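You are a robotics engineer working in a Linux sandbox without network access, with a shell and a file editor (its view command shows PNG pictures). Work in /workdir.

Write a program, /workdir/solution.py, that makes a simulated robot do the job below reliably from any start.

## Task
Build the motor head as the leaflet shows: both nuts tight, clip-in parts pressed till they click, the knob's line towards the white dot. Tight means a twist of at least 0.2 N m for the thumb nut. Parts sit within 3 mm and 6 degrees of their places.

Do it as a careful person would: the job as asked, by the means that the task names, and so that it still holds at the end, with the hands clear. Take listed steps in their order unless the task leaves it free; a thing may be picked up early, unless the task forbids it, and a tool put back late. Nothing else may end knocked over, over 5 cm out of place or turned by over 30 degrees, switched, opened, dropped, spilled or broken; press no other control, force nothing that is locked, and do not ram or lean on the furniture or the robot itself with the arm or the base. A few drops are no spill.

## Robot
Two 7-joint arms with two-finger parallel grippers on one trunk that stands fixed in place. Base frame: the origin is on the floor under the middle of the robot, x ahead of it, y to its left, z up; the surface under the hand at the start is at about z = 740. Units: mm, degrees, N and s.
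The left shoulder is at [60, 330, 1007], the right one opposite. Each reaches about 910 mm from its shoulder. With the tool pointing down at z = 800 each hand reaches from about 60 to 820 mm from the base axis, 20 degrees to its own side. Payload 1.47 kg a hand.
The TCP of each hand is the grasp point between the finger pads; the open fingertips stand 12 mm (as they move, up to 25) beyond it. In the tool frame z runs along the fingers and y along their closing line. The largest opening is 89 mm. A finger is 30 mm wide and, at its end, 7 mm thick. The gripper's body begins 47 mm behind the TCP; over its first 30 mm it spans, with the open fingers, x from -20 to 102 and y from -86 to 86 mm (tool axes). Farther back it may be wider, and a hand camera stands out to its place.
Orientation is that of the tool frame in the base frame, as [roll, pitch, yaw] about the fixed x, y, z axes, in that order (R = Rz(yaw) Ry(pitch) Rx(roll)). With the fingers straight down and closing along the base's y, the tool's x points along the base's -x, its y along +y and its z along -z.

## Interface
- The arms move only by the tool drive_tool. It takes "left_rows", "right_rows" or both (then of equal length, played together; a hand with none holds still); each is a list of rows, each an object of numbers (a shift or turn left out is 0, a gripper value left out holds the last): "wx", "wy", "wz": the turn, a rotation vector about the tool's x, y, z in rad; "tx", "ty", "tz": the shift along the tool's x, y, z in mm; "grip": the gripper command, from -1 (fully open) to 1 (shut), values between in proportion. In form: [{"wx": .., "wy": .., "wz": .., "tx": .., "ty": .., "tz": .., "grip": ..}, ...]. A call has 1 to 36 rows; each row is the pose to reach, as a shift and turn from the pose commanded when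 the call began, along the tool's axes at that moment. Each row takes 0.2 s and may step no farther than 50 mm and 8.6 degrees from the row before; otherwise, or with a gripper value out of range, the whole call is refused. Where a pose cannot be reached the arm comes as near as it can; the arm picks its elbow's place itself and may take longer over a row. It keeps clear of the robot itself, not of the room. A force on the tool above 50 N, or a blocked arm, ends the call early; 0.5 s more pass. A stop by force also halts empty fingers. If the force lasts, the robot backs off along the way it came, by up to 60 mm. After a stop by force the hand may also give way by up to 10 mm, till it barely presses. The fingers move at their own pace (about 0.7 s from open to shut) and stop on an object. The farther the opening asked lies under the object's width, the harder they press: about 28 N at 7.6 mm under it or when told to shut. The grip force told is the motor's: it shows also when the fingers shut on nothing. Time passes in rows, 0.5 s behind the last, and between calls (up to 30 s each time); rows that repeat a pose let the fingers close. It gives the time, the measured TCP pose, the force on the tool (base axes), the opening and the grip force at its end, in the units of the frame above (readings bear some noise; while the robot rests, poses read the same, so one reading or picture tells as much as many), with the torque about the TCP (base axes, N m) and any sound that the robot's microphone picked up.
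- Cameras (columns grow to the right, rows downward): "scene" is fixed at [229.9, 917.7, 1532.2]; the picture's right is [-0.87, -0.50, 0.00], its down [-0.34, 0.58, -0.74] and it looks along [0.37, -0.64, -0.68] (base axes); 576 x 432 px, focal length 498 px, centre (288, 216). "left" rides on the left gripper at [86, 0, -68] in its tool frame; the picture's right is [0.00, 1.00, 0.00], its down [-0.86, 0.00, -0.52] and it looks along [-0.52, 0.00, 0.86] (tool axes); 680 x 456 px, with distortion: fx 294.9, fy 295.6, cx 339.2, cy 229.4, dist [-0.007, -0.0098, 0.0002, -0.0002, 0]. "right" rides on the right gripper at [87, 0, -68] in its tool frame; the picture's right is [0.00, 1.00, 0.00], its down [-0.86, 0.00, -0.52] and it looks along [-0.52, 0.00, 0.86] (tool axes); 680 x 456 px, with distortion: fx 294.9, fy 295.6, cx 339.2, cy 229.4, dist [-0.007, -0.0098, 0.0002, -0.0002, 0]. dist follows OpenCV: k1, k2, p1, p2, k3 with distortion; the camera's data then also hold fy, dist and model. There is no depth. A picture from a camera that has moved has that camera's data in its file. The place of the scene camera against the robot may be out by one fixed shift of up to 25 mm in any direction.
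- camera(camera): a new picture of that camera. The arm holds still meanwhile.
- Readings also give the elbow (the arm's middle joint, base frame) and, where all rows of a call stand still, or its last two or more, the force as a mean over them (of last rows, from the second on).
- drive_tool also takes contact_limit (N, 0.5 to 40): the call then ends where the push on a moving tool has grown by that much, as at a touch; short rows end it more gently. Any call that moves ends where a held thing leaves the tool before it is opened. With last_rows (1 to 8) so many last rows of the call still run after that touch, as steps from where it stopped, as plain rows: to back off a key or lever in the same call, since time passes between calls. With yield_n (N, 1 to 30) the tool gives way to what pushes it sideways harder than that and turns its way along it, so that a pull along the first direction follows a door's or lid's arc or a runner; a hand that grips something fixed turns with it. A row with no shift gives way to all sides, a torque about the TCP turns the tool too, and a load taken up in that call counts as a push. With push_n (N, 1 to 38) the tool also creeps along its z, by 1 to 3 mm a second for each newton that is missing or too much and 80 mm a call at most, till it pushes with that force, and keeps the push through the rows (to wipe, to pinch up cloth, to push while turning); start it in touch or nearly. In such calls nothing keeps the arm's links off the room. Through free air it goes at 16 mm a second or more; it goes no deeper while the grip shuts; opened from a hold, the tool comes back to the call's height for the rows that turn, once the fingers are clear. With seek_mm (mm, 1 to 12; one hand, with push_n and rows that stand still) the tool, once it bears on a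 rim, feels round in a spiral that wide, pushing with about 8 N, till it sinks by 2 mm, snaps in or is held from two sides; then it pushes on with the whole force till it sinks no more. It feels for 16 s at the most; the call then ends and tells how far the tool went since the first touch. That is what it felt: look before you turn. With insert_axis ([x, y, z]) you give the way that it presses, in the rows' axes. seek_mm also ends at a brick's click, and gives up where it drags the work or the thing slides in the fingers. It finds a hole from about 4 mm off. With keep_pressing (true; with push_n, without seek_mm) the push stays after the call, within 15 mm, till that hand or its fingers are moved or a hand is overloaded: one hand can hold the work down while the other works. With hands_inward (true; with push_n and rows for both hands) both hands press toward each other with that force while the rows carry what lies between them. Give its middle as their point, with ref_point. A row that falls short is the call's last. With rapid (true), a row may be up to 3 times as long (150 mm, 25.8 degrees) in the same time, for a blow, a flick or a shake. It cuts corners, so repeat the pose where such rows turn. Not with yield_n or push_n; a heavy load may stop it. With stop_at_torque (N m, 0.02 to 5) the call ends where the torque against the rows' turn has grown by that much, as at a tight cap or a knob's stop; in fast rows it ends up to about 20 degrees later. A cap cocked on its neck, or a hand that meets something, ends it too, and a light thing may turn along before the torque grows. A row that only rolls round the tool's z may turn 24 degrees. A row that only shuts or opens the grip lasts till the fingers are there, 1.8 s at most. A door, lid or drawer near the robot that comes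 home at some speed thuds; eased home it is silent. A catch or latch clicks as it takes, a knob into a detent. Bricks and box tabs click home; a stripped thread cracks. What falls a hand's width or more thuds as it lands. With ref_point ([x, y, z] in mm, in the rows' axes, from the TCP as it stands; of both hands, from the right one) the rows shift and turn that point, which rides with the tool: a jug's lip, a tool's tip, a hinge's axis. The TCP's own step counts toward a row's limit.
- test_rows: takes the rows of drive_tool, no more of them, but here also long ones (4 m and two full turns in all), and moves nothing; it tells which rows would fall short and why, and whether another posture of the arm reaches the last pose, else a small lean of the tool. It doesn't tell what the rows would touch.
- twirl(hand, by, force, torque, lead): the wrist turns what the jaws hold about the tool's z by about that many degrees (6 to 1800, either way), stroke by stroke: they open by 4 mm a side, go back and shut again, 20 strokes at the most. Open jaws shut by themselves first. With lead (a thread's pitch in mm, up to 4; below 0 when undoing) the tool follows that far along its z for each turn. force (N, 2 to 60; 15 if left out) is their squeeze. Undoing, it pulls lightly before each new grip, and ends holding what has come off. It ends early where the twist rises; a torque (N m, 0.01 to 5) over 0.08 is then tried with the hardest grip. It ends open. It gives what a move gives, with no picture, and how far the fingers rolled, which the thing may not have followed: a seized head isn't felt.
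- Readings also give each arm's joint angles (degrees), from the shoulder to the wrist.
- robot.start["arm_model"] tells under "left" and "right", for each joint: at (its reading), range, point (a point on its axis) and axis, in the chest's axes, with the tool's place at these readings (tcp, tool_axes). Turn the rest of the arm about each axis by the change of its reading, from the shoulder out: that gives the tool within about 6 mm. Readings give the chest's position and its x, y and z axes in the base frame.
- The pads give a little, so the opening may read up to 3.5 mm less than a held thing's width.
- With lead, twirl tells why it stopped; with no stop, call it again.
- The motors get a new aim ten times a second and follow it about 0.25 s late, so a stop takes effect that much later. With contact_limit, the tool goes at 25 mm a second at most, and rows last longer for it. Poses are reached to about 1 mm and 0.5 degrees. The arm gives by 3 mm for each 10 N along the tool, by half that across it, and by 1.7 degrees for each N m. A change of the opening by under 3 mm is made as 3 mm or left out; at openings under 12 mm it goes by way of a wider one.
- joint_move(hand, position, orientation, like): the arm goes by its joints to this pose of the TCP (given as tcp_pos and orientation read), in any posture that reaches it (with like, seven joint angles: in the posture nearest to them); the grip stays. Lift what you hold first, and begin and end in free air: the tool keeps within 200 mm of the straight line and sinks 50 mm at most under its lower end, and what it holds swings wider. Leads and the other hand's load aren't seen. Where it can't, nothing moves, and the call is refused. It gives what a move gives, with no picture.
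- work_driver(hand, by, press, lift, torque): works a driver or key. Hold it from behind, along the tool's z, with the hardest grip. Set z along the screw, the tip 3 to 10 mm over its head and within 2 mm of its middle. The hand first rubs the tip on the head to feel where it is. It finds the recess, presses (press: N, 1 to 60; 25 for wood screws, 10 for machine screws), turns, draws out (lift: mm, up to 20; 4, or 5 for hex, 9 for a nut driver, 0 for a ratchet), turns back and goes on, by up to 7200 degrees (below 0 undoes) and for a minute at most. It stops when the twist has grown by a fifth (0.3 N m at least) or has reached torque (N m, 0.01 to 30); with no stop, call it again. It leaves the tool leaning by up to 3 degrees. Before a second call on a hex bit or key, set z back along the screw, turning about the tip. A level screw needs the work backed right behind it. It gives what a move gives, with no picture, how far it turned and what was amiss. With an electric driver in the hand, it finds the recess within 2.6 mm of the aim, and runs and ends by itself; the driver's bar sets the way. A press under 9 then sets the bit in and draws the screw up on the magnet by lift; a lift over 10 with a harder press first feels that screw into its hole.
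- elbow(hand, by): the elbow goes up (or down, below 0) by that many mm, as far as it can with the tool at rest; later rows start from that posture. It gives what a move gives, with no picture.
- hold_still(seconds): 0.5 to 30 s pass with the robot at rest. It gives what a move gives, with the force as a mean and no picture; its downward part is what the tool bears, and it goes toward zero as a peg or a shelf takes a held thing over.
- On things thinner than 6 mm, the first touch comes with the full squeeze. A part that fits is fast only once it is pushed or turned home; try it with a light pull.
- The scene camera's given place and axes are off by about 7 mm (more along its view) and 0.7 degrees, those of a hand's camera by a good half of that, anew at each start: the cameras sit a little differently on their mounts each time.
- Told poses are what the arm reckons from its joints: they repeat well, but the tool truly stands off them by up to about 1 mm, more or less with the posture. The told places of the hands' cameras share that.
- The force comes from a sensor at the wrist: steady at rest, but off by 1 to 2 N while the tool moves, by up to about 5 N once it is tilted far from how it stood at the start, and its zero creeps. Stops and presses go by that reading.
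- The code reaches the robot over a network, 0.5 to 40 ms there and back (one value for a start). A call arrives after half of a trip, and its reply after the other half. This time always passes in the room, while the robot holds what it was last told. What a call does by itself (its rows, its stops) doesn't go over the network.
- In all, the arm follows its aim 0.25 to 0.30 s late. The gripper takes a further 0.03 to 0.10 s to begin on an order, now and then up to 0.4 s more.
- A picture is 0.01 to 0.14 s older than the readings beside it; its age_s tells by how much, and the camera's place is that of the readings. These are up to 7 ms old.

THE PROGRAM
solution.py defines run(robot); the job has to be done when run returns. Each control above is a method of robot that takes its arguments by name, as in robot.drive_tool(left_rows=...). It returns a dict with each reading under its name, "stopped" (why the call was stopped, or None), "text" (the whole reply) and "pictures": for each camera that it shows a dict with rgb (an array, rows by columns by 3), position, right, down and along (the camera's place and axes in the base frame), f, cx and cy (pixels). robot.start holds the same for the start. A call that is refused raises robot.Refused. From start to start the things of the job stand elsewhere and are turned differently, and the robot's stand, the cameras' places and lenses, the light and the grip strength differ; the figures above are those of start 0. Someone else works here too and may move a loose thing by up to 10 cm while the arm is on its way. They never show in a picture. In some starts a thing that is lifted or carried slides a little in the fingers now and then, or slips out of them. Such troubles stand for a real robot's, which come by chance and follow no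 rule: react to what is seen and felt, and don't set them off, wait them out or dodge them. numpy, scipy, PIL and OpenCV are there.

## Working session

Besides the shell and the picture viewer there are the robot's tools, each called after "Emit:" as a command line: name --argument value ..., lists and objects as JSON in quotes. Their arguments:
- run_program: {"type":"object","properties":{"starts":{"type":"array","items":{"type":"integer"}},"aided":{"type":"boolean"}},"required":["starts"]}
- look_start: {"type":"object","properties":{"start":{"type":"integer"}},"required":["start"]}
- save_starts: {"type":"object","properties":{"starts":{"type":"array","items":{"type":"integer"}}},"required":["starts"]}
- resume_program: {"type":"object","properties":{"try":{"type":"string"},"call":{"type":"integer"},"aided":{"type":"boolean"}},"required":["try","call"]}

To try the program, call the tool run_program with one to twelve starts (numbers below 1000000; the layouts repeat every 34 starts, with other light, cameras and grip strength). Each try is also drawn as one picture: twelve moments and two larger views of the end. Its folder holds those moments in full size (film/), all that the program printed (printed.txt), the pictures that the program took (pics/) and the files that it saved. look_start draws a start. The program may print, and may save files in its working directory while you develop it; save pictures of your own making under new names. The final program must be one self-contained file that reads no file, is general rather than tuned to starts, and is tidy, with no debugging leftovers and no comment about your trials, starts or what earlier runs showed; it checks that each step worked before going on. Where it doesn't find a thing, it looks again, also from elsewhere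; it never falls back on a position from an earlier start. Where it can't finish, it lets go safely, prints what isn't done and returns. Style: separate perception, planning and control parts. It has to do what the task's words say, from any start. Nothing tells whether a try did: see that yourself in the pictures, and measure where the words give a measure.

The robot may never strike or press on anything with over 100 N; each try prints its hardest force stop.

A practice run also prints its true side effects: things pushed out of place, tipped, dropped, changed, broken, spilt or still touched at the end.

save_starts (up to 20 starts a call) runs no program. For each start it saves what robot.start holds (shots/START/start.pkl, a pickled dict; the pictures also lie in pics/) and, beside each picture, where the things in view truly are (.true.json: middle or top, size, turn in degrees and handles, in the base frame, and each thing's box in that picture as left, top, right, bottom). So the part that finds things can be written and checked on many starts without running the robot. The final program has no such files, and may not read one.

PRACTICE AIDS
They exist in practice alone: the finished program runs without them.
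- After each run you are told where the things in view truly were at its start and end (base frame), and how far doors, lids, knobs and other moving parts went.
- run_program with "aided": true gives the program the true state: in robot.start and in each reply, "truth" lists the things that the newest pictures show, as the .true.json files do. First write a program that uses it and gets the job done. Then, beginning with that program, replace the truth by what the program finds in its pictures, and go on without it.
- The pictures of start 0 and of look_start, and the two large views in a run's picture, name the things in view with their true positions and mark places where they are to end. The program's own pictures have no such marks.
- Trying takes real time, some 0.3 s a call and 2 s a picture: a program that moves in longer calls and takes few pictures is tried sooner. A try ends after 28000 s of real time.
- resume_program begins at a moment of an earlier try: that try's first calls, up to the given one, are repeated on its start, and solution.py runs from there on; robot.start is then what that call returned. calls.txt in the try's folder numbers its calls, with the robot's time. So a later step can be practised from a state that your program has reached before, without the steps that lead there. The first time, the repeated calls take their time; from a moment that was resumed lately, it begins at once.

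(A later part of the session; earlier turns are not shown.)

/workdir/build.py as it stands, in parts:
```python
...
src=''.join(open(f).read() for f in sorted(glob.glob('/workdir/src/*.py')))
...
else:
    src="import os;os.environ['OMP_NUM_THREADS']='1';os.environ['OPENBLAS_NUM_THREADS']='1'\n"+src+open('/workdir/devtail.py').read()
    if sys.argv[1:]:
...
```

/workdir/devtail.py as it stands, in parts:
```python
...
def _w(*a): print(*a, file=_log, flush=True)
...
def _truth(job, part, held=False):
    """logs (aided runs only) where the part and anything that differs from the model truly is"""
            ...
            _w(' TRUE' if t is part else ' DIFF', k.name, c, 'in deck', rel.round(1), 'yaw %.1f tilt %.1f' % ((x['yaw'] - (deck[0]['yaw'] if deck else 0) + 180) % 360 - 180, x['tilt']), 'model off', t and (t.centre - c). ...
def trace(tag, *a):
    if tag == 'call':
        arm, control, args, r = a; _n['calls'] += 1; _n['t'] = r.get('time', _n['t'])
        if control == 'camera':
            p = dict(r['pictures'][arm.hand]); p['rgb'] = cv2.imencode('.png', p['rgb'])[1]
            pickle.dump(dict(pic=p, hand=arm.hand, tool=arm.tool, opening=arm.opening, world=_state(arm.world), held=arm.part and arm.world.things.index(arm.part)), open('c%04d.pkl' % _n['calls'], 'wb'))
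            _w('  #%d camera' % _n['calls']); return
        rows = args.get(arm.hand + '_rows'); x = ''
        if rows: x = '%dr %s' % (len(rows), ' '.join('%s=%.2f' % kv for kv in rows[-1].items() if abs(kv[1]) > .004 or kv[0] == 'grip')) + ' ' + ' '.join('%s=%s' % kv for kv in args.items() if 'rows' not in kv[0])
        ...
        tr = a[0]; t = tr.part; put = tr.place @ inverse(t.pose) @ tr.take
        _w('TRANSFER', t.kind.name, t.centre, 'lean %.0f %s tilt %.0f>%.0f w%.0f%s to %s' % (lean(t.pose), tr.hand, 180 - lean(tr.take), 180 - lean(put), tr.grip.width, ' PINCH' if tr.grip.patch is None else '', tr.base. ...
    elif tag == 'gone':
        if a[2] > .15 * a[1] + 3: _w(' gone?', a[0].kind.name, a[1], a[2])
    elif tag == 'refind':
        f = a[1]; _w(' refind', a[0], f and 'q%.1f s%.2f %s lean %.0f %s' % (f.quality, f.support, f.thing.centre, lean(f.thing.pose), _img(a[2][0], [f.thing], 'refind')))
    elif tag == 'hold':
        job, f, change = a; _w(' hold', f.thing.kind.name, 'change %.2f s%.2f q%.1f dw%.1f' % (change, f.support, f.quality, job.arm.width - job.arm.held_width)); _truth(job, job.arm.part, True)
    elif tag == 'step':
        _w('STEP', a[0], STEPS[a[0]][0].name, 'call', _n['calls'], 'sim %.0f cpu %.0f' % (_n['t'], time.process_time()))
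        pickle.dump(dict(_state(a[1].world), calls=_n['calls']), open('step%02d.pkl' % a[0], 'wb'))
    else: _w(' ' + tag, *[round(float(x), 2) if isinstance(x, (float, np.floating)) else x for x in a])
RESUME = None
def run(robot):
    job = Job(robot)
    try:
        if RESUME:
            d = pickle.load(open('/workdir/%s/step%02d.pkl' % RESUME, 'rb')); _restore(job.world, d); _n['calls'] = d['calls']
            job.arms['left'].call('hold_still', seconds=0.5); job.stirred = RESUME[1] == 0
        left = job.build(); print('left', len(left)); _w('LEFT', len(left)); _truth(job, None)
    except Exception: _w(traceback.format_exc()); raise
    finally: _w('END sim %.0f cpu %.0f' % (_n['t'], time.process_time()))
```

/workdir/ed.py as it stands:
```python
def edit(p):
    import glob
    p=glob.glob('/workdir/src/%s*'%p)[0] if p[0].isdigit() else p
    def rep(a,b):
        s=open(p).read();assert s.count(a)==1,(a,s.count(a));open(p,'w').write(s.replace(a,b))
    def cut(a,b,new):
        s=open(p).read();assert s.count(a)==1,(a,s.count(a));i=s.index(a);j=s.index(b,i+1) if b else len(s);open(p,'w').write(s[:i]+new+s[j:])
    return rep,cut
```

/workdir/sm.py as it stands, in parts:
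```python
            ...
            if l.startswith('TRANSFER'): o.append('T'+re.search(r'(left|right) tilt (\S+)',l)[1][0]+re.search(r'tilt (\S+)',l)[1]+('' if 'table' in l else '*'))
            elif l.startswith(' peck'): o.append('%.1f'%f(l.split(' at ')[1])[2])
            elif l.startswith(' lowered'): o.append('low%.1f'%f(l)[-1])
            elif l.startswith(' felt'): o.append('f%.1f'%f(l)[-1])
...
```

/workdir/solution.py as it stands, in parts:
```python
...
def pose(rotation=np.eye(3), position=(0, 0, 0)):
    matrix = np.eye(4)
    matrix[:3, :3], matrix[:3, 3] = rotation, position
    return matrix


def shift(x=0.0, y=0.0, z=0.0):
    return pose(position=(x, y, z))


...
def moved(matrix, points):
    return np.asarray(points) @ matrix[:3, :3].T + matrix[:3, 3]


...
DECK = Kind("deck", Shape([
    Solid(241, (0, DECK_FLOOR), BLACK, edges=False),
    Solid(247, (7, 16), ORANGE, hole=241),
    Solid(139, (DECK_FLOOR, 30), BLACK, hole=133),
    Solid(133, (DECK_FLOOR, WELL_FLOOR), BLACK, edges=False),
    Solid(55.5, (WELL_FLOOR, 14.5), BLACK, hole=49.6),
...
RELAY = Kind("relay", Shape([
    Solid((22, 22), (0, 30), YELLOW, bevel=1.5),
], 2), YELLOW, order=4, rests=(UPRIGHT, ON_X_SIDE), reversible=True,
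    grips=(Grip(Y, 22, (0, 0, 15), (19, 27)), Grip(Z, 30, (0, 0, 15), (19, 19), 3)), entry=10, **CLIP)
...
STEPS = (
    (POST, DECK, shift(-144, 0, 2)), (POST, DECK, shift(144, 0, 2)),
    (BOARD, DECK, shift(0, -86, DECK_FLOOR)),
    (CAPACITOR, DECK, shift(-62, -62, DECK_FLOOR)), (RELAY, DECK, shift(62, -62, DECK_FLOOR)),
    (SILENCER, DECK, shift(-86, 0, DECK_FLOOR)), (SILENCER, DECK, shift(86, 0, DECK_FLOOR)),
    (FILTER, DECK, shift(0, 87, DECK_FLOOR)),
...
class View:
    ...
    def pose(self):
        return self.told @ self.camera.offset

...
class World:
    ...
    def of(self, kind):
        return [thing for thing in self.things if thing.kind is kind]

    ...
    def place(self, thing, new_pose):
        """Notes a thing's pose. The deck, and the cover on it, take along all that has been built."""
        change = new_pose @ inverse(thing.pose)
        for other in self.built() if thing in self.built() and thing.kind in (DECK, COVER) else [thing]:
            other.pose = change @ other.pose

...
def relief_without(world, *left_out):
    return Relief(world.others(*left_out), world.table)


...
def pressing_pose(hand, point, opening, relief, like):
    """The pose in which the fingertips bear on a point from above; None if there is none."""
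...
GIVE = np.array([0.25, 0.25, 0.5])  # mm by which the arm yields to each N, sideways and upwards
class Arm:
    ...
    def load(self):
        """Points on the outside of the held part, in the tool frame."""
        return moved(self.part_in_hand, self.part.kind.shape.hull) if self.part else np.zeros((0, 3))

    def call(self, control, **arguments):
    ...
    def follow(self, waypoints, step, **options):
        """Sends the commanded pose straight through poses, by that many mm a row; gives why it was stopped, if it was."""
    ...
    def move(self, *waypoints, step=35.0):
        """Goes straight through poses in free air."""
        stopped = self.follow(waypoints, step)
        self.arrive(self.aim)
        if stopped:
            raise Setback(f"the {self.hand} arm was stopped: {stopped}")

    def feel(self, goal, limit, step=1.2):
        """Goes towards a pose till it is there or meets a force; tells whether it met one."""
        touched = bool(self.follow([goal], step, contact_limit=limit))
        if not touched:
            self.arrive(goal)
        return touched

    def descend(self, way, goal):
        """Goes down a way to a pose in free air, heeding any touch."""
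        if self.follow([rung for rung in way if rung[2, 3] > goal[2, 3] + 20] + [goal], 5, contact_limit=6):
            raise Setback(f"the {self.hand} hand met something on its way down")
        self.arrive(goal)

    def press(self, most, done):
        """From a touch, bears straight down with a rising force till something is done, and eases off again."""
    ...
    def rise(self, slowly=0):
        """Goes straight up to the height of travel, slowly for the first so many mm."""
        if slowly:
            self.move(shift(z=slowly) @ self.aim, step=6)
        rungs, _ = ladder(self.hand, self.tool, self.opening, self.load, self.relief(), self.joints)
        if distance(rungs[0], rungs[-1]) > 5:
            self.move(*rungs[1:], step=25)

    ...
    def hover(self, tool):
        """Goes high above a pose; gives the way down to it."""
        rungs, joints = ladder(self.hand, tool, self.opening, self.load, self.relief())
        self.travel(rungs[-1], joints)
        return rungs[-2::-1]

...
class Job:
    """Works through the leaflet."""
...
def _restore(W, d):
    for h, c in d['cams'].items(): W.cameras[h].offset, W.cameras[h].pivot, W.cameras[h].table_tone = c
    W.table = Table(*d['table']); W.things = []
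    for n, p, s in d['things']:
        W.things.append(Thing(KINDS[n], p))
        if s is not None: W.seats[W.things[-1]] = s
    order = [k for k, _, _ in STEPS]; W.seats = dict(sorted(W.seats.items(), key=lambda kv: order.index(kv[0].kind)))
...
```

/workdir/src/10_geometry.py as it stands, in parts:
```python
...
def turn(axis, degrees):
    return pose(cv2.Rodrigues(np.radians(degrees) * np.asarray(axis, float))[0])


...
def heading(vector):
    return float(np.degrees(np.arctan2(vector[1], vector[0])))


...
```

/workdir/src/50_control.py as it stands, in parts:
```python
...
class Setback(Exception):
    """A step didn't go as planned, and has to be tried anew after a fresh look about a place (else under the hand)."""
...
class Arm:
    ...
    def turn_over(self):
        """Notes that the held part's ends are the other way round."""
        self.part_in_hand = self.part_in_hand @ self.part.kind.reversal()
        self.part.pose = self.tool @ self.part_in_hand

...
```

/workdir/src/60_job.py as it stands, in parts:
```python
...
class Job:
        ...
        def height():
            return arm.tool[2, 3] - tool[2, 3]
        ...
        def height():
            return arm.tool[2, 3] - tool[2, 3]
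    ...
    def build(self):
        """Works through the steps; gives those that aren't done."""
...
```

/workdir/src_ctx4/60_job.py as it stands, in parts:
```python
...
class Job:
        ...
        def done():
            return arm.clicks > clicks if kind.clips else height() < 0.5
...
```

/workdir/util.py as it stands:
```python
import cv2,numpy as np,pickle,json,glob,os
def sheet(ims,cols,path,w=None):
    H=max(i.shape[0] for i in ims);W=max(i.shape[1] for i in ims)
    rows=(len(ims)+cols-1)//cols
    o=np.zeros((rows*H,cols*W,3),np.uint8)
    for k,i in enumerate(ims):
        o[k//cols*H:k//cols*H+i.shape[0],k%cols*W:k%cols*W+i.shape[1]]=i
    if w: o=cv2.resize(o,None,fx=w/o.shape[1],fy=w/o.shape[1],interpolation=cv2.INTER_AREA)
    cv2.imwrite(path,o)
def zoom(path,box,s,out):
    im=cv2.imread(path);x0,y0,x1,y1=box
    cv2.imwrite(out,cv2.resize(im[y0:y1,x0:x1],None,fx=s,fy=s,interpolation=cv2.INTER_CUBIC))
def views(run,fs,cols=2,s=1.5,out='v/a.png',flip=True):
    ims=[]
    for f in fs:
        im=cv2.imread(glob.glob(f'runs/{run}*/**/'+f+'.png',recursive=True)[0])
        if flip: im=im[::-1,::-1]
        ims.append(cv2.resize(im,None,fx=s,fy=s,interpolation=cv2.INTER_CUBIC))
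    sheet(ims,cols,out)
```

```bash
cd /workdir && cat build.py && sed -i 's/^RESUME = None$/RESUME = None\nSTOP = None/' devtail.py && python3 - <<'E'
s=open('/workdir/devtail.py').read()
s=s.replace("""    elif tag == 'step':
""","""    elif tag == 'step':
        if a[0] == STOP: _w('STEP', a[0], 'stop call', _n['calls']); _truth(a[1], None); raise Halt()
""").replace("def trace(tag, *a):","class Halt(Exception): pass\ndef trace(tag, *a):").replace("    except Exception: _w(","    except Halt: pass\n    except Exception: _w(")
s=s.replace("elif l.startswith","elif l.startswith")
open('/workdir/devtail.py','w').write(s)
s=open('/workdir/sm.py').read()
s=s.replace("            elif l.startswith(' lowered')","            elif l.startswith(' shoved'): o.append('sh%.1f'%f(l)[-1])\n            elif l.startswith(' lowered')")
open('/workdir/sm.py','w').write(s)
E
```

```text
import glob,sys,re,ast
src=''.join(open(f).read() for f in sorted(glob.glob('/workdir/src/*.py')))
if sys.argv[1:]==['final']:
    src=re.sub(r'(?m)^ *trace\(.*\)\n','',src);assert 'trace' not in src
else:
    src="import os;os.environ['OMP_NUM_THREADS']='1';os.environ['OPENBLAS_NUM_THREADS']='1'\n"+src+open('/workdir/devtail.py').read()
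    if sys.argv[1:]:
        run=glob.glob('runs/'+sys.argv[1]+'*')[0];n=int(sys.argv[2]);src=src.replace('RESUME = None','RESUME = %r'%((run,n),))
        import pickle;print(run,'call',pickle.load(open(f'{run}/step{n:02d}.pkl','rb'))['calls'])
ast.parse(src);open('/workdir/solution.py','w').write(src)
```

```bash
cd /workdir && python3 - <<'E'
s=open('/workdir/build.py').read()
s=s.replace("    if sys.argv[1:]:\n","    if sys.argv[1:] and sys.argv[-1].startswith('stop'): src=src.replace('STOP = None','STOP = '+sys.argv.pop()[4:])\n    if sys.argv[1:]:\n")
open('/workdir/build.py','w').write(s)
E
./py build.py 023_start39 3 stop5
```

```text
runs/023_start39 call 176
```

Emit:
resume_program --try "023_start39" --call 176 --aided true

```text
start 39: the program ran to its end; ended at 876 s after 250 calls; force stops 2, the hardest at 50 N; side effects: none; picture: runs/024_start39/film.png
truly, at the start (base frame, mm): head deck middle [606.0, 180.0, 818.0], turned -90.0 degrees; motor gasket middle [665.0, -221.0, 745.0], turned -72.0 degrees; built motor middle [684.0, -70.0, 796.0], turned -82.0 degrees; motor mount middle [627.0, -334.0, 747.0], turned 92.0 degrees; exhaust filter middle [529.0, -104.0, 770.0], turned 178.0 degrees; head cover middle [705.0, 601.0, 814.0], turned -158.0 degrees; air filter pad middle [624.0, 389.0, 747.0], turned -125.0 degrees; silencer block middle [579.0, -210.0, 773.0], turned -2.0 degrees; silencer block middle [479.0, -182.0, 773.0], turned -89.0 degrees; cord post middle [561.0, 376.0, 749.0], turned -71.0 degrees; cord post middle [425.0, 421.0, 749.0], turned 126.0 degrees; speed board middle [785.0, -244.0, 748.0], turned 73.0 degrees; round capacitor middle [480.0, -33.0, 751.0], turned 33.0 degrees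; square relay middle [494.0, -245.0, 751.0], turned -20.0 degrees; thumb nut middle [395.0, 244.0, 749.0], turned 145.0 degrees; thumb nut middle [538.0, -48.0, 749.0], turned 102.0 degrees
truly, at the end (base frame, mm): head deck middle [597.0, 177.0, 818.0], turned -90.0 degrees; motor gasket middle [665.0, -221.0, 745.0], turned -72.0 degrees; built motor middle [684.0, -70.0, 796.0], turned -82.0 degrees; motor mount middle [627.0, -334.0, 747.0], turned 92.0 degrees; exhaust filter middle [529.0, -104.0, 770.0], turned 178.0 degrees; head cover middle [705.0, 601.0, 814.0], turned -158.0 degrees; air filter pad middle [624.0, 389.0, 747.0], turned -125.0 degrees; silencer block middle [579.0, -210.0, 773.0], turned -2.0 degrees; silencer block middle [479.0, -182.0, 773.0], turned -89.0 degrees; cord post middle [598.0, 321.0, 765.0], turned 75.0 degrees; cord post middle [596.0, 33.0, 765.0], turned -122.0 degrees; speed board middle [511.0, 178.0, 776.0], turned -90.0 degrees; round capacitor middle [535.0, 240.0, 771.0], turned 105.0 degrees; square relay middle [536.0, 116.0, 764.0], turned -90.0 degrees; thumb nut middle [395.0, 244.0, 749.0], turned 145.0 degrees; thumb nut middle [538.0, -48.0, 749.0], turned 102.0 degrees
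Setback: the capacitor is upside down.
Setback: the relay is upside down.
```

```bash
cd /workdir; grep -E "^(STEP|TRANSFER|SETBACK| peck| shoved| lowered| felt| TRUE| DIFF| set down)|heard|force|[Ss]topped" runs/024_start39/log.txt | cut -c1-190
```

```text
STEP 3 capacitor call 177 sim 362 cpu 1
TRANSFER capacitor [479.99 -34.3  751.  ] lean 90 left tilt 15>15 w22 to table [539.92 413.5  751.  ]
 set down 0.2
TRANSFER capacitor [520. 425. 751.] lean 90 left tilt 15>75 w22 to deck
 peck capacitor aim [0. 0.] at [-0.29 -0.09  0.06] gap 0.2
 lowered capacitor 0.06
SETBACK the capacitor is upside down call 224
 set down 0.2
TRANSFER capacitor [529.7 444.7 751. ] lean 90 left tilt 15>75 w22 to deck
 peck capacitor aim [0. 0.] at [-0.41 -0.34  8.54] gap 0.0
 lowered capacitor 5.04
 felt capacitor 5.18 False
  #276 569s l drive 5r tx=0.99 ty=0.25 tz=3.85  p[542.2 243.  818.3] F[-2.  -0.2 12.2] w0.0  heard: snap | stops so far: 1, the hardest at 50 N
 felt capacitor 0.28 True
 TRUE capacitor [541. 244. 771.] in deck [-62. -62.   8.] yaw -165.0 tilt 0.0 model off [ 0.1 -0.2 -0. ]
STEP 4 relay call 282 sim 577 cpu 15
TRANSFER relay [ 493.73 -245.88  751.  ] lean 90 right tilt 0>0 w30 to table [ 472.5  -262.01  751.  ]
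 set down 0.2
TRANSFER relay [ 480. -275.  751.] lean 90 right tilt 60>30 w22 to deck
 peck relay aim [0. 0.] at [ 0.79 -0.15  0.63] gap 0.0
 lowered relay 0.63
SETBACK the relay is upside down call 331
 set down 0.2
TRANSFER relay [520. 440. 751.] lean 90 left tilt 0>0 w22 to table [520. 455. 751.]
 set down -0.1
TRANSFER relay [520. 440. 751.] lean 90 left tilt 60>30 w22 to deck
 peck relay aim [0. 0.] at [ 0.38 -0.11  7.68] gap 0.0
 shoved 6.58
 peck relay aim [-1.25  0.26] at [-1.33 -0.5  10.18] gap 0.0
 peck relay aim [1.25 0.49] at [1.28 0.48 9.68] gap 0.0
 peck relay aim [ 0.49 -1.25] at [-0.83 -1.31 10.08] gap 0.0
 peck relay aim [-0.24  1.25] at [0.79 1.49 8.08] gap 0.0
 shoved 6.38
 lowered relay 5.48
 felt relay 5.58 False
  #419 868s l drive 5r tx=-1.94 ty=0.75 tz=4.00  p[539.8 114.4 803.4] F[-1.7 -0.1  2.7] w0.0 STOP heard: snap | stops so far: 2, the hardest at 50 N | stopped in row 4 (left hand): the force
 felt relay 1.48 True
 TRUE relay [536. 116. 764.] in deck [ 61. -61.   9.] yaw 0.0 tilt 6.0 model off [ 0.3 -3.  -1. ]
STEP 5 stop call 425
```

```bash
cd /workdir && awk '/peck relay aim \[0. 0.\] at \[ 0.38/{p=1} p' runs/024_start39/log.txt | cut -c1-250 | head -60;  grep -n "#27[0-9] " runs/024_start39/log.txt | cut -c1-200
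```

```text
 peck relay aim [0. 0.] at [ 0.38 -0.11  7.68] gap 0.0
  #393 822s l drive 4r tx=1.75 tz=3.03  p[536.6  97.3 798.8] F[-2.4  1.3  5.6] w22.1  stops so far: 1, the hardest at 50 N
  #394 824s l drive 5r tx=1.70 ty=0.87 tz=3.58  p[536.5  97.1 797.9] F[-3.2  2.9 10.8] w22.1  stops so far: 1, the hardest at 50 N
  #395 825s l drive 4r tx=-4.15 ty=1.15 tz=-5.43  p[535.   98.2 798.1] F[ 2.6 -1.1 -2. ] w22.1  stops so far: 1, the hardest at 50 N
 shoved 6.58
  #396 826s l drive 4r tx=0.29 ty=-1.77 tz=-4.40  p[536.7  95.9 802.5] F[-0.2  0.2 -0.4] w22.1  stops so far: 1, the hardest at 50 N
  #397 828s l drive 13r tx=6.84 tz=11.84 contact_limit=4.0 p[536.9  95.8 801.7] F[-0.4  0.5  0. ] w22.1 STOP stops so far: 1, the hardest at 50 N
 peck relay aim [-1.25  0.26] at [-1.33 -0.5  10.18] gap 0.0
  #398 829s l drive 3r tx=-3.67 ty=0.24 tz=-1.35  p[536.3  99.7 804.9] F[-0.2  0.4 -0.4] w22.1  stops so far: 1, the hardest at 50 N
  #399 831s l drive 15r tx=9.34 ty=0.42 tz=13.52 contact_limit=4.0 p[535.9  98.4 801.2] F[-0.4  0.2  0.1] w22.1 STOP stops so far: 1, the hardest at 50 N
 peck relay aim [1.25 0.49] at [1.28 0.48 9.68] gap 0.0
  #400 832s l drive 3r tx=-0.00 ty=-1.42 tz=-3.56  p[537.7  96.4 804.5] F[-0.4  0.3 -0.2] w22.1  stops so far: 1, the hardest at 50 N
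  #401 834s l drive 15r tx=6.93 ty=0.05 tz=14.45 contact_limit=4.0 p[537.7  96.3 801.6] F[-0.4  0.4  0.1] w22.1 STOP stops so far: 1, the hardest at 50 N
 peck relay aim [ 0.49 -1.25] at [-0.83 -1.31 10.08] gap 0.0
  #402 835s l drive 3r tx=-1.72 ty=2.55 tz=-2.44  p[534.9  97.7 804.4] F[-0.1  0.3 -0.3] w22.1  stops so far: 1, the hardest at 50 N
  #403 837s l drive 15r tx=8.04 tz=13.92 contact_limit=4.0 p[534.9  97.9 799.6] F[-0.6  0.8 -0.4] w22.1 STOP stops so far: 1, the hardest at 50 N
 peck relay aim [-0.24  1.25] at [0.79 1.49 8.08] gap 0.0
  #404 838s l drive 4r tx=1.75 tz=3.03  p[534.8  98.  798.6] F[-3.6  3.   5.6] w22.1  stops so far: 1, the hardest at 50 N
  #405 840s l drive 5r tx=1.33 ty=1.05 tz=3.85  p[534.7  97.9 798. ] F[-3.3  3.2 10.4] w22.1  stops so far: 1, the hardest at 50 N
  #406 841s l drive 4r tx=-3.97 ty=0.94 tz=-5.19  p[534.1  98.4 797.9] F[ 2.6  0.  -2.2] w22.1  stops so far: 1, the hardest at 50 N
 shoved 6.38
  #407 843s l drive 12r tx=6.19 tz=10.72 contact_limit=12.0 p[534.   98.1 797. ] F[ 1.2  0.1 -0.9] w22.1 STOP stops so far: 1, the hardest at 50 N
 lowered relay 5.48
  #408 844s l drive 2r grip=0.28  p[533.7  99.  798. ] F[-0.1  0.2  0. ] w32.0  stops so far: 1, the hardest at 50 N
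  #409 846s l drive 6r tx=-12.50 tz=-21.65  p[533.   99.  823.1] F[-0.4  0.3 -0.2] w32.0  stops so far: 1, the hardest at 50 N
  #410 848s l drive 7r tx=-63.46 tz=-109.91  p[533.1  99.5 949.9] F[-0.4  0.4 -0.1] w32.0  stops so far: 1, the hardest at 50 N
  #411 850s l drive 2r grip=1.00  p[533.1  99.5 949.8] F[-0.3  0.4 -0.1] w0.0  stops so far: 1, the hardest at 50 N
  #412 851s l joint dq3 p[536.3 113.4 945.4] F[-0.4 -0.6  0. ] w0.0  stops so far: 1, the hardest at 50 N
  #413 858s l drive 30r tz=129.00 contact_limit=6 p[536.5 112.9 815.9] F[-0.3 -0.1  0.3] w0.0  stops so far: 1, the hardest at 50 N
  #414 860s l drive 18r tz=20.00 contact_limit=3 p[536.6 113.1 807.8] F[-0.6 -0.3  0.4] w0.0 STOP stops so far: 1, the hardest at 50 N
 felt relay 5.58 False
  #415 862s l drive 4r tz=3.50  p[536.9 113.1 807.7] F[-2.8  0.8  5.9] w0.0  stops so far: 1, the hardest at 50 N
  #416 863s l drive 5r tx=-0.57 ty=0.64 tz=4.25  p[537.6 113.5 807.1] F[-2.6  1.3 10.5] w0.0  stops so far: 1, the hardest at 50 N
  #417 865s l drive 6r tx=-0.72 ty=0.53 tz=5.45  p[539.6 114.2 806.4] F[-1.9  3.  18.1] w0.0  stops so far: 1, the hardest at 50 N
  #418 867s l drive 6r tx=-1.23 ty=0.14 tz=5.15  p[540.6 114.4 805.8] F[-4.1  4.5 26.4] w0.0  stops so far: 1, the hardest at 50 N
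  #419 868s l drive 5r tx=-1.94 ty=0.75 tz=4.00  p[539.8 114.4 803.4] F[-1.7 -0.1  2.7] w0.0 STOP heard: snap | stops so far: 2, the hardest at 50 N | stopped in row 4 (left hand): the force on the tool passed its limit at 50 N (the readings are from
  #420 869s l drive 2r tx=-0.17 ty=0.35 tz=-1.38  p[540.  114.7 805.3] F[-0.5 -0.3  0.1] w0.0  stops so far: 2, the hardest at 50 N
  #421 870s l drive 2r tz=-3.00  p[539.8 114.6 808.3] F[-0.6 -0.4 -0.1] w0.0  stops so far: 2, the hardest at 50 N
  #422 872s l drive 12r tx=0.62 ty=3.79 tz=12.08 contact_limit=3 p[538.7 114.  803.7] F[-0.7 -0.2  0.7] w0.0 STOP stops so far: 2, the hardest at 50 N
 felt relay 1.48 True
  #423 873s l drive 5r tz=-20.00  p[538.3 114.1 823.6] F[-0.4 -0.3  0. ] w0.0  stops so far: 2, the hardest at 50 N
  #424 876s l drive 7r tx=-0.14 ty=0.15 tz=-121.53 wx=0.01  p[536.7 114.3 945.6] F[-0.3 -0.2 -0.1] w0.0  stops so far: 2, the hardest at 50 N
 TRUE relay [536. 116. 764.] in deck [ 61. -61.   9.] yaw 0.0 tilt 6.0 model off [ 0.3 -3.  -1. ]
STEP 5 stop call 425
END sim 876 cpu 40
130:  #270 554s l joint dq1 p[518.8 246.2 961.2] F[ 0.  -1.5  0.3] w0.0  stops so far: 1, the hardest at 50 N
131:  #271 556s l joint dq0 p[541.1 243.5 945.7] F[-0.5 -0.3  0.1] w0.0  stops so far: 1, the hardest at 50 N
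132:  #272 561s l drive 24r tz=109.00 contact_limit=6 p[541.2 243.7 835.8] F[-0.2 -0.2  0.1] w0.0  stops so far: 1, the hardest at 50 N
133:  #273 564s l drive 21r tz=24.00 contact_limit=3 p[541.9 243.7 823.4] F[-0.5  0.  -0.1] w0.0 STOP stops so far: 1, the hardest at 50 N
135:  #274 566s l drive 4r tz=3.50  p[541.9 243.7 823.4] F[-0.7 -0.6  5. ] w0.0  stops so far: 1, the hardest at 50 N
136:  #275 567s l drive 5r tx=0.17 ty=-0.15 tz=4.45  p[542.9 242.4 822.7] F[-3.3 -0.8 13.2] w0.0  stops so far: 1, the hardest at 50 N
137:  #276 569s l drive 5r tx=0.99 ty=0.25 tz=3.85  p[542.2 243.  818.3] F[-2.  -0.2 12.2] w0.0  heard: snap | stops so far: 1, the hardest at 50 N
138:  #277 570s l drive 4r tx=0.49 ty=0.20 tz=-7.38  p[539.3 243.3 818.4] F[-0.3  0.   0.6] w0.0  stops so far: 1, the hardest at 50 N
139:  #278 571s l drive 2r tz=-3.00  p[539.6 243.2 821.8] F[-0.3 -0.3 -0.2] w0.0  stops so far: 1, the hardest at 50 N
140:  #279 573s l drive 10r tx=-1.64 ty=-0.30 tz=9.76 contact_limit=3 p[540.2 243.6 818.5] F[-0.2 -0.1  0.2] w0.0 STOP stops so far: 1, the hardest at 50 N
```

```bash
cd /workdir && cat > /tmp/e2.py <<'E'
from ed import edit
rep,cut=edit('50')
cut('''    def press(self, most, done):''','''    def settle''','''    def press(self, most, done):
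        """From a touch, bears straight down with a rising force till something is done, and eases off again.

        Under load the arm also swerves sideways, by as much as the force is; the aim is set off against that."""
        rest, touch = self.force, self.tool[:3, 3]
        for wanted in [force for force in (6, 12, 19, 26, 33, 40) if force < most] + [most]:
            force, here = self.force - rest, self.tool[:3, 3]
            swerve = (here - self.aim[:3, 3] - GIVE * force) * wanted / force[2] if force[2] > 3 else 0
            goal = (here if self.part else touch) - swerve
            goal[2] = self.aim[2, 3] + GIVE[2] * (force[2] - wanted)
            if self.follow([pose(self.aim[:3, :3], goal)], 1.2) or done():
                break
        self.follow([pose(self.aim[:3, :3], self.tool[:3, 3])], 3)

''')
E
./py /tmp/e2.py && cat > /tmp/x1.py <<'E'

def run(robot):
    job = Job(robot); d = pickle.load(open('/workdir/runs/024_start39/step04.pkl', 'rb')); _restore(job.world, d)
    arm = job.arm = job.arms['left']; W = job.world
    arm.call('hold_still', seconds=0.5)
    deck = W.of(DECK)[0]; part = W.of(RELAY)[0]
    W.place(deck, shift(*(np.array([597, 177]) - deck.pose[:2, 3])) @ deck.pose); seat = deck.pose @ STEPS[4][2]; part.pose = seat
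    tool = pressing_pose('left', moved(seat, (0, 0, 30)), 0, relief_without(W, part), arm.joints)
    arm.descend(arm.hover(tool), shift(z=10) @ tool)
    for k in range(2):
        arm.feel(shift(z=-6) @ tool, 3); _w('felt', arm.tool[2, 3] - tool[2, 3])
        arm.press(40, lambda: False); arm.move(shift(z=3) @ arm.aim, step=3); _truth(job, part)
    arm.feel(shift(z=-6) @ tool, 3); _w('felt', arm.tool[2, 3] - tool[2, 3])
    arm.rise(20); _truth(job, part)
E
./py build.py && cat /tmp/x1.py >> solution.py; tail -3 runs/024_start39/calls.txt | cut -c1-150
```

```text
424 875.5 s drive_tool
425 875.5 s camera
426 875.5 s camera
```

Emit:
resume_program --try "024_start39" --call 424 --aided true

```text
start 39: the program ran to its end; ended at 922 s after 27 calls; force stops 1, the hardest at 50 N; side effects: none; picture: runs/025_start39/film.png
truly, at the start (base frame, mm): head deck middle [606.0, 180.0, 818.0], turned -90.0 degrees; motor gasket middle [665.0, -221.0, 745.0], turned -72.0 degrees; built motor middle [684.0, -70.0, 796.0], turned -82.0 degrees; motor mount middle [627.0, -334.0, 747.0], turned 92.0 degrees; exhaust filter middle [529.0, -104.0, 770.0], turned 178.0 degrees; head cover middle [705.0, 601.0, 814.0], turned -158.0 degrees; air filter pad middle [624.0, 389.0, 747.0], turned -125.0 degrees; silencer block middle [579.0, -210.0, 773.0], turned -2.0 degrees; silencer block middle [479.0, -182.0, 773.0], turned -89.0 degrees; cord post middle [561.0, 376.0, 749.0], turned -71.0 degrees; cord post middle [425.0, 421.0, 749.0], turned 126.0 degrees; speed board middle [785.0, -244.0, 748.0], turned 73.0 degrees; round capacitor middle [480.0, -33.0, 751.0], turned 33.0 degrees; square relay middle [494.0, -245.0, 751.0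], turned -20.0 degrees; thumb nut middle [395.0, 244.0, 749.0], turned 145.0 degrees; thumb nut middle [538.0, -48.0, 749.0], turned 102.0 degrees
truly, at the end (base frame, mm): head deck middle [597.0, 177.0, 818.0], turned -90.0 degrees; motor gasket middle [665.0, -221.0, 745.0], turned -72.0 degrees; built motor middle [684.0, -70.0, 796.0], turned -82.0 degrees; motor mount middle [627.0, -334.0, 747.0], turned 92.0 degrees; exhaust filter middle [529.0, -104.0, 770.0], turned 178.0 degrees; head cover middle [705.0, 601.0, 814.0], turned -158.0 degrees; air filter pad middle [624.0, 389.0, 747.0], turned -125.0 degrees; silencer block middle [579.0, -210.0, 773.0], turned -2.0 degrees; silencer block middle [479.0, -182.0, 773.0], turned -89.0 degrees; cord post middle [598.0, 321.0, 765.0], turned 75.0 degrees; cord post middle [596.0, 33.0, 765.0], turned -122.0 degrees; speed board middle [511.0, 178.0, 776.0], turned -90.0 degrees; round capacitor middle [535.0, 240.0, 771.0], turned 105.0 degrees; square relay middle [535.0, 116.0, 763.0], turned -90.0 degrees; thumb nut middle [395.0, 244.0, 749.0], turned 145.0 degrees; thumb nut middle [538.0, -48.0, 749.0], turned 102.0 degrees
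```

```bash
cd /workdir && cut -c1-150 runs/025_start39/log.txt | sed 's/stops so far.*//' | grep -v DIFF
```

```text
  #1 876s l hold_  p[536.7 114.3 945.1] F[-0.3 -0.3 -0.1] w0.0  
  #2 878s l drive 2r tx=-0.72 ty=1.32 tz=0.26 wx=-0.02 wy=-0.01  p[535.4 114.9 945.1] F[-0.3 -0.2  0.2] w0.0  
  #3 885s l drive 31r tz=133.00 contact_limit=6 p[535.6 115.1 811.7] F[-0.4 -0.2  0.2] w0.0  
  #4 887s l drive 15r tz=16.00 contact_limit=3 p[536.2 114.9 803.8] F[-0.2 -0.3  0.8] w0.0 STOP 
felt 1.5813601349985902
  #5 889s l drive 4r tx=0.11 ty=-0.96 tz=3.00  p[536.5 114.8 803.7] F[-3.8  0.6  6.6] w0.0  
  #6 890s l drive 5r tx=-1.66 ty=2.90 tz=3.10  p[536.2 114.9 803.7] F[0.3 0.1 9.1] w0.0  
  #7 892s l drive 7r tx=-2.35 ty=3.26 tz=5.35  p[533.3 114.5 802.3] F[-0.6 -1.9 14.4] w0.0  
  #8 894s l drive 7r tx=-2.00 ty=0.60 tz=6.20  p[533.5 114.5 802.2] F[-3.4 -2.2 24.2] w0.0  
  #9 896s l drive 6r tx=-1.53 ty=0.72 tz=4.80  p[533.4 114.5 802.1] F[-5.  -1.2 32.4] w0.0  
  #10 898s l drive 5r tx=-1.74 ty=0.59 tz=4.20  p[533.3 114.5 802.1] F[-6.2 -2.2 38.5] w0.0  
  #11 900s l drive 10r tx=8.93 ty=-5.16 tz=-24.95  p[533.5 114.4 802.3] F[-1.   0.2  1.2] w0.0  
  #12 901s l drive 2r tz=-3.00  p[533.6 114.2 805.2] F[-0.5 -0.3  0.1] w0.0  
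 TRUE relay [535. 116. 763.] in deck [ 61. -62.   8.] yaw 0.0 tilt 0.0 model off [ 0.2 -1.2 -0. ]
  #14 903s l drive 9r tx=0.26 ty=-1.94 tz=8.88 contact_limit=3 p[534.3 114.6 802.4] F[-0.4 -0.2  0.3] w0.0 STOP 
felt 0.18136013499861292
  #15 904s l drive 4r tx=0.08 ty=-0.38 tz=3.00  p[534.5 114.5 802.3] F[-3.   0.8  6. ] w0.0  
  #16 906s l drive 5r tx=-1.52 ty=2.01 tz=3.15  p[534.4 114.5 802.3] F[-1.5 -0.3  9.6] w0.0  
  #17 908s l drive 7r tx=-1.97 ty=3.02 tz=4.85  p[534.1 114.5 802.2] F[-0.7 -0.2 16.2] w0.0  
  #18 910s l drive 7r tx=-2.33 ty=3.00 tz=5.05  p[533.8 114.6 802.2] F[ 2.8 -1.2 21.5] w0.0  
  #19 912s l drive 7r tx=-2.06 ty=2.18 tz=5.90  p[533.6 114.6 802.1] F[ 2.6 -2.5 30.2] w0.0  
  #20 913s l drive 6r tx=-1.02 ty=1.47 tz=5.05  p[533.4 114.6 802.1] F[ 2.  -1.  37.7] w0.0  
  #21 916s l drive 12r tx=8.67 ty=-10.82 tz=-26.79  p[533.7 114.6 802.2] F[-0.6 -0.1  0.2] w0.0  
  #22 917s l drive 2r tz=-3.00  p[533.8 114.4 805.3] F[-0.5 -0.4 -0.2] w0.0  
 TRUE relay [535. 116. 763.] in deck [ 61. -62.   8.] yaw 0.0 tilt 0.0 model off [ 0.2 -1.2 -0. ]
  #24 919s l drive 9r tx=0.33 ty=-1.82 tz=8.88 contact_limit=3 p[534.2 114.5 802.2] F[-0.6 -0.1  0. ] w0.0 STOP 
felt -0.018639865001318867
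  #25 920s l drive 5r tz=-20.00  p[534.6 114.7 822.6] F[-0.4 -0.2  0.1] w0.0  
  #26 922s l drive 7r tx=0.11 ty=-0.58 tz=-123.09  p[534.8 114.6 945.7] F[-0.6 -0.4 -0.2] w0.0  
 TRUE relay [535. 116. 763.] in deck [ 61. -62.   8.] yaw 0.0 tilt 0.0 model off [ 0.2 -1.2 -0. ]
```

```bash
cd /workdir && cat > /tmp/e3.py <<'E'
from ed import edit
rep,cut=edit('50')
rep('def press(self, most, done):','def press(self, most, done=lambda: False):')
rep('''            angles = Rotation.from_matrix(tool[:3, :3]).as_euler("xyz", degrees=True)
''','''            angles = roll_pitch_yaw(tool)
''')
rep('orientation=angles.tolist(), like','orientation=angles, like')
rep,cut=edit('60')
rep('arm.press(shove, lambda: height() < inside)','arm.press(shove, lambda: height() < inside - 1.5)')
rep('''            arm.press(30, lambda: self.clicked)
            if not self.clicked:
                arm.turn_over()
                raise Setback(f"the {kind.name} is upside down")
''','''            arm.turn_over()
            raise Setback(f"the {kind.name} is upside down")
''')
rep('''        arm.rise(20)
        if not down:''','''        if down and kind.tight:
            arm.press(24)
        arm.rise(20)
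        if not down:''')
E
./py /tmp/e3.py; grep -n "^def " src/10_geometry.py; sed -n '/^def lean/,/^def /p;/^def heading/,/^def /p' src/10_geometry.py
```

```text
25:def pose(rotation=np.eye(3), position=(0, 0, 0)):
31:def shift(x=0.0, y=0.0, z=0.0):
35:def turn(axis, degrees):
39:def inverse(matrix):
43:def moved(matrix, points):
47:def unit(vectors):
51:def dot(a, b):
55:def rotation_vector(matrix):
59:def angle_between(a, b):
64:def distance(a, b):
68:def apart(a, b):
73:def lean(matrix):
78:def heading(vector):
82:def between(a, b, share):
88:def twisted(matrix, twist, centre):
209:def spread(half, spacing):
def lean(matrix):
    """Angle between the pose's z axis and the vertical."""
    return float(np.degrees(np.arccos(np.clip(matrix[2, 2], -1, 1))))


def heading(vector):
def heading(vector):
    return float(np.degrees(np.arctan2(vector[1], vector[0])))


def between(a, b, share):
```

```bash
cd /workdir && cat > /tmp/e4.py <<'E'
from ed import edit
rep,cut=edit('10')
rep('''def between(a, b, share):''','''def roll_pitch_yaw(matrix):
    yaw = heading(matrix[:3, 0])
    rest = turn(Z, -yaw) @ matrix
    return [heading((rest[1, 1], -rest[1, 2])), heading((rest[0, 0], -rest[2, 0])), yaw]


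def between(a, b, share):''')
E
./py /tmp/e4.py; ./py - <<'E'
from dev import *
for R in [*Rotation.random(200).as_matrix(),(turn(Z,40)@turn(Y,90))[:3,:3],(turn(Z,140)@turn(Y,-90)@turn(X,20))[:3,:3]]:
    assert np.abs(Rotation.from_euler('xyz',roll_pitch_yaw(pose(R)),degrees=True).as_matrix()-R).max()<1e-9
print('ok')
E
./py build.py
```

```text
ok
```

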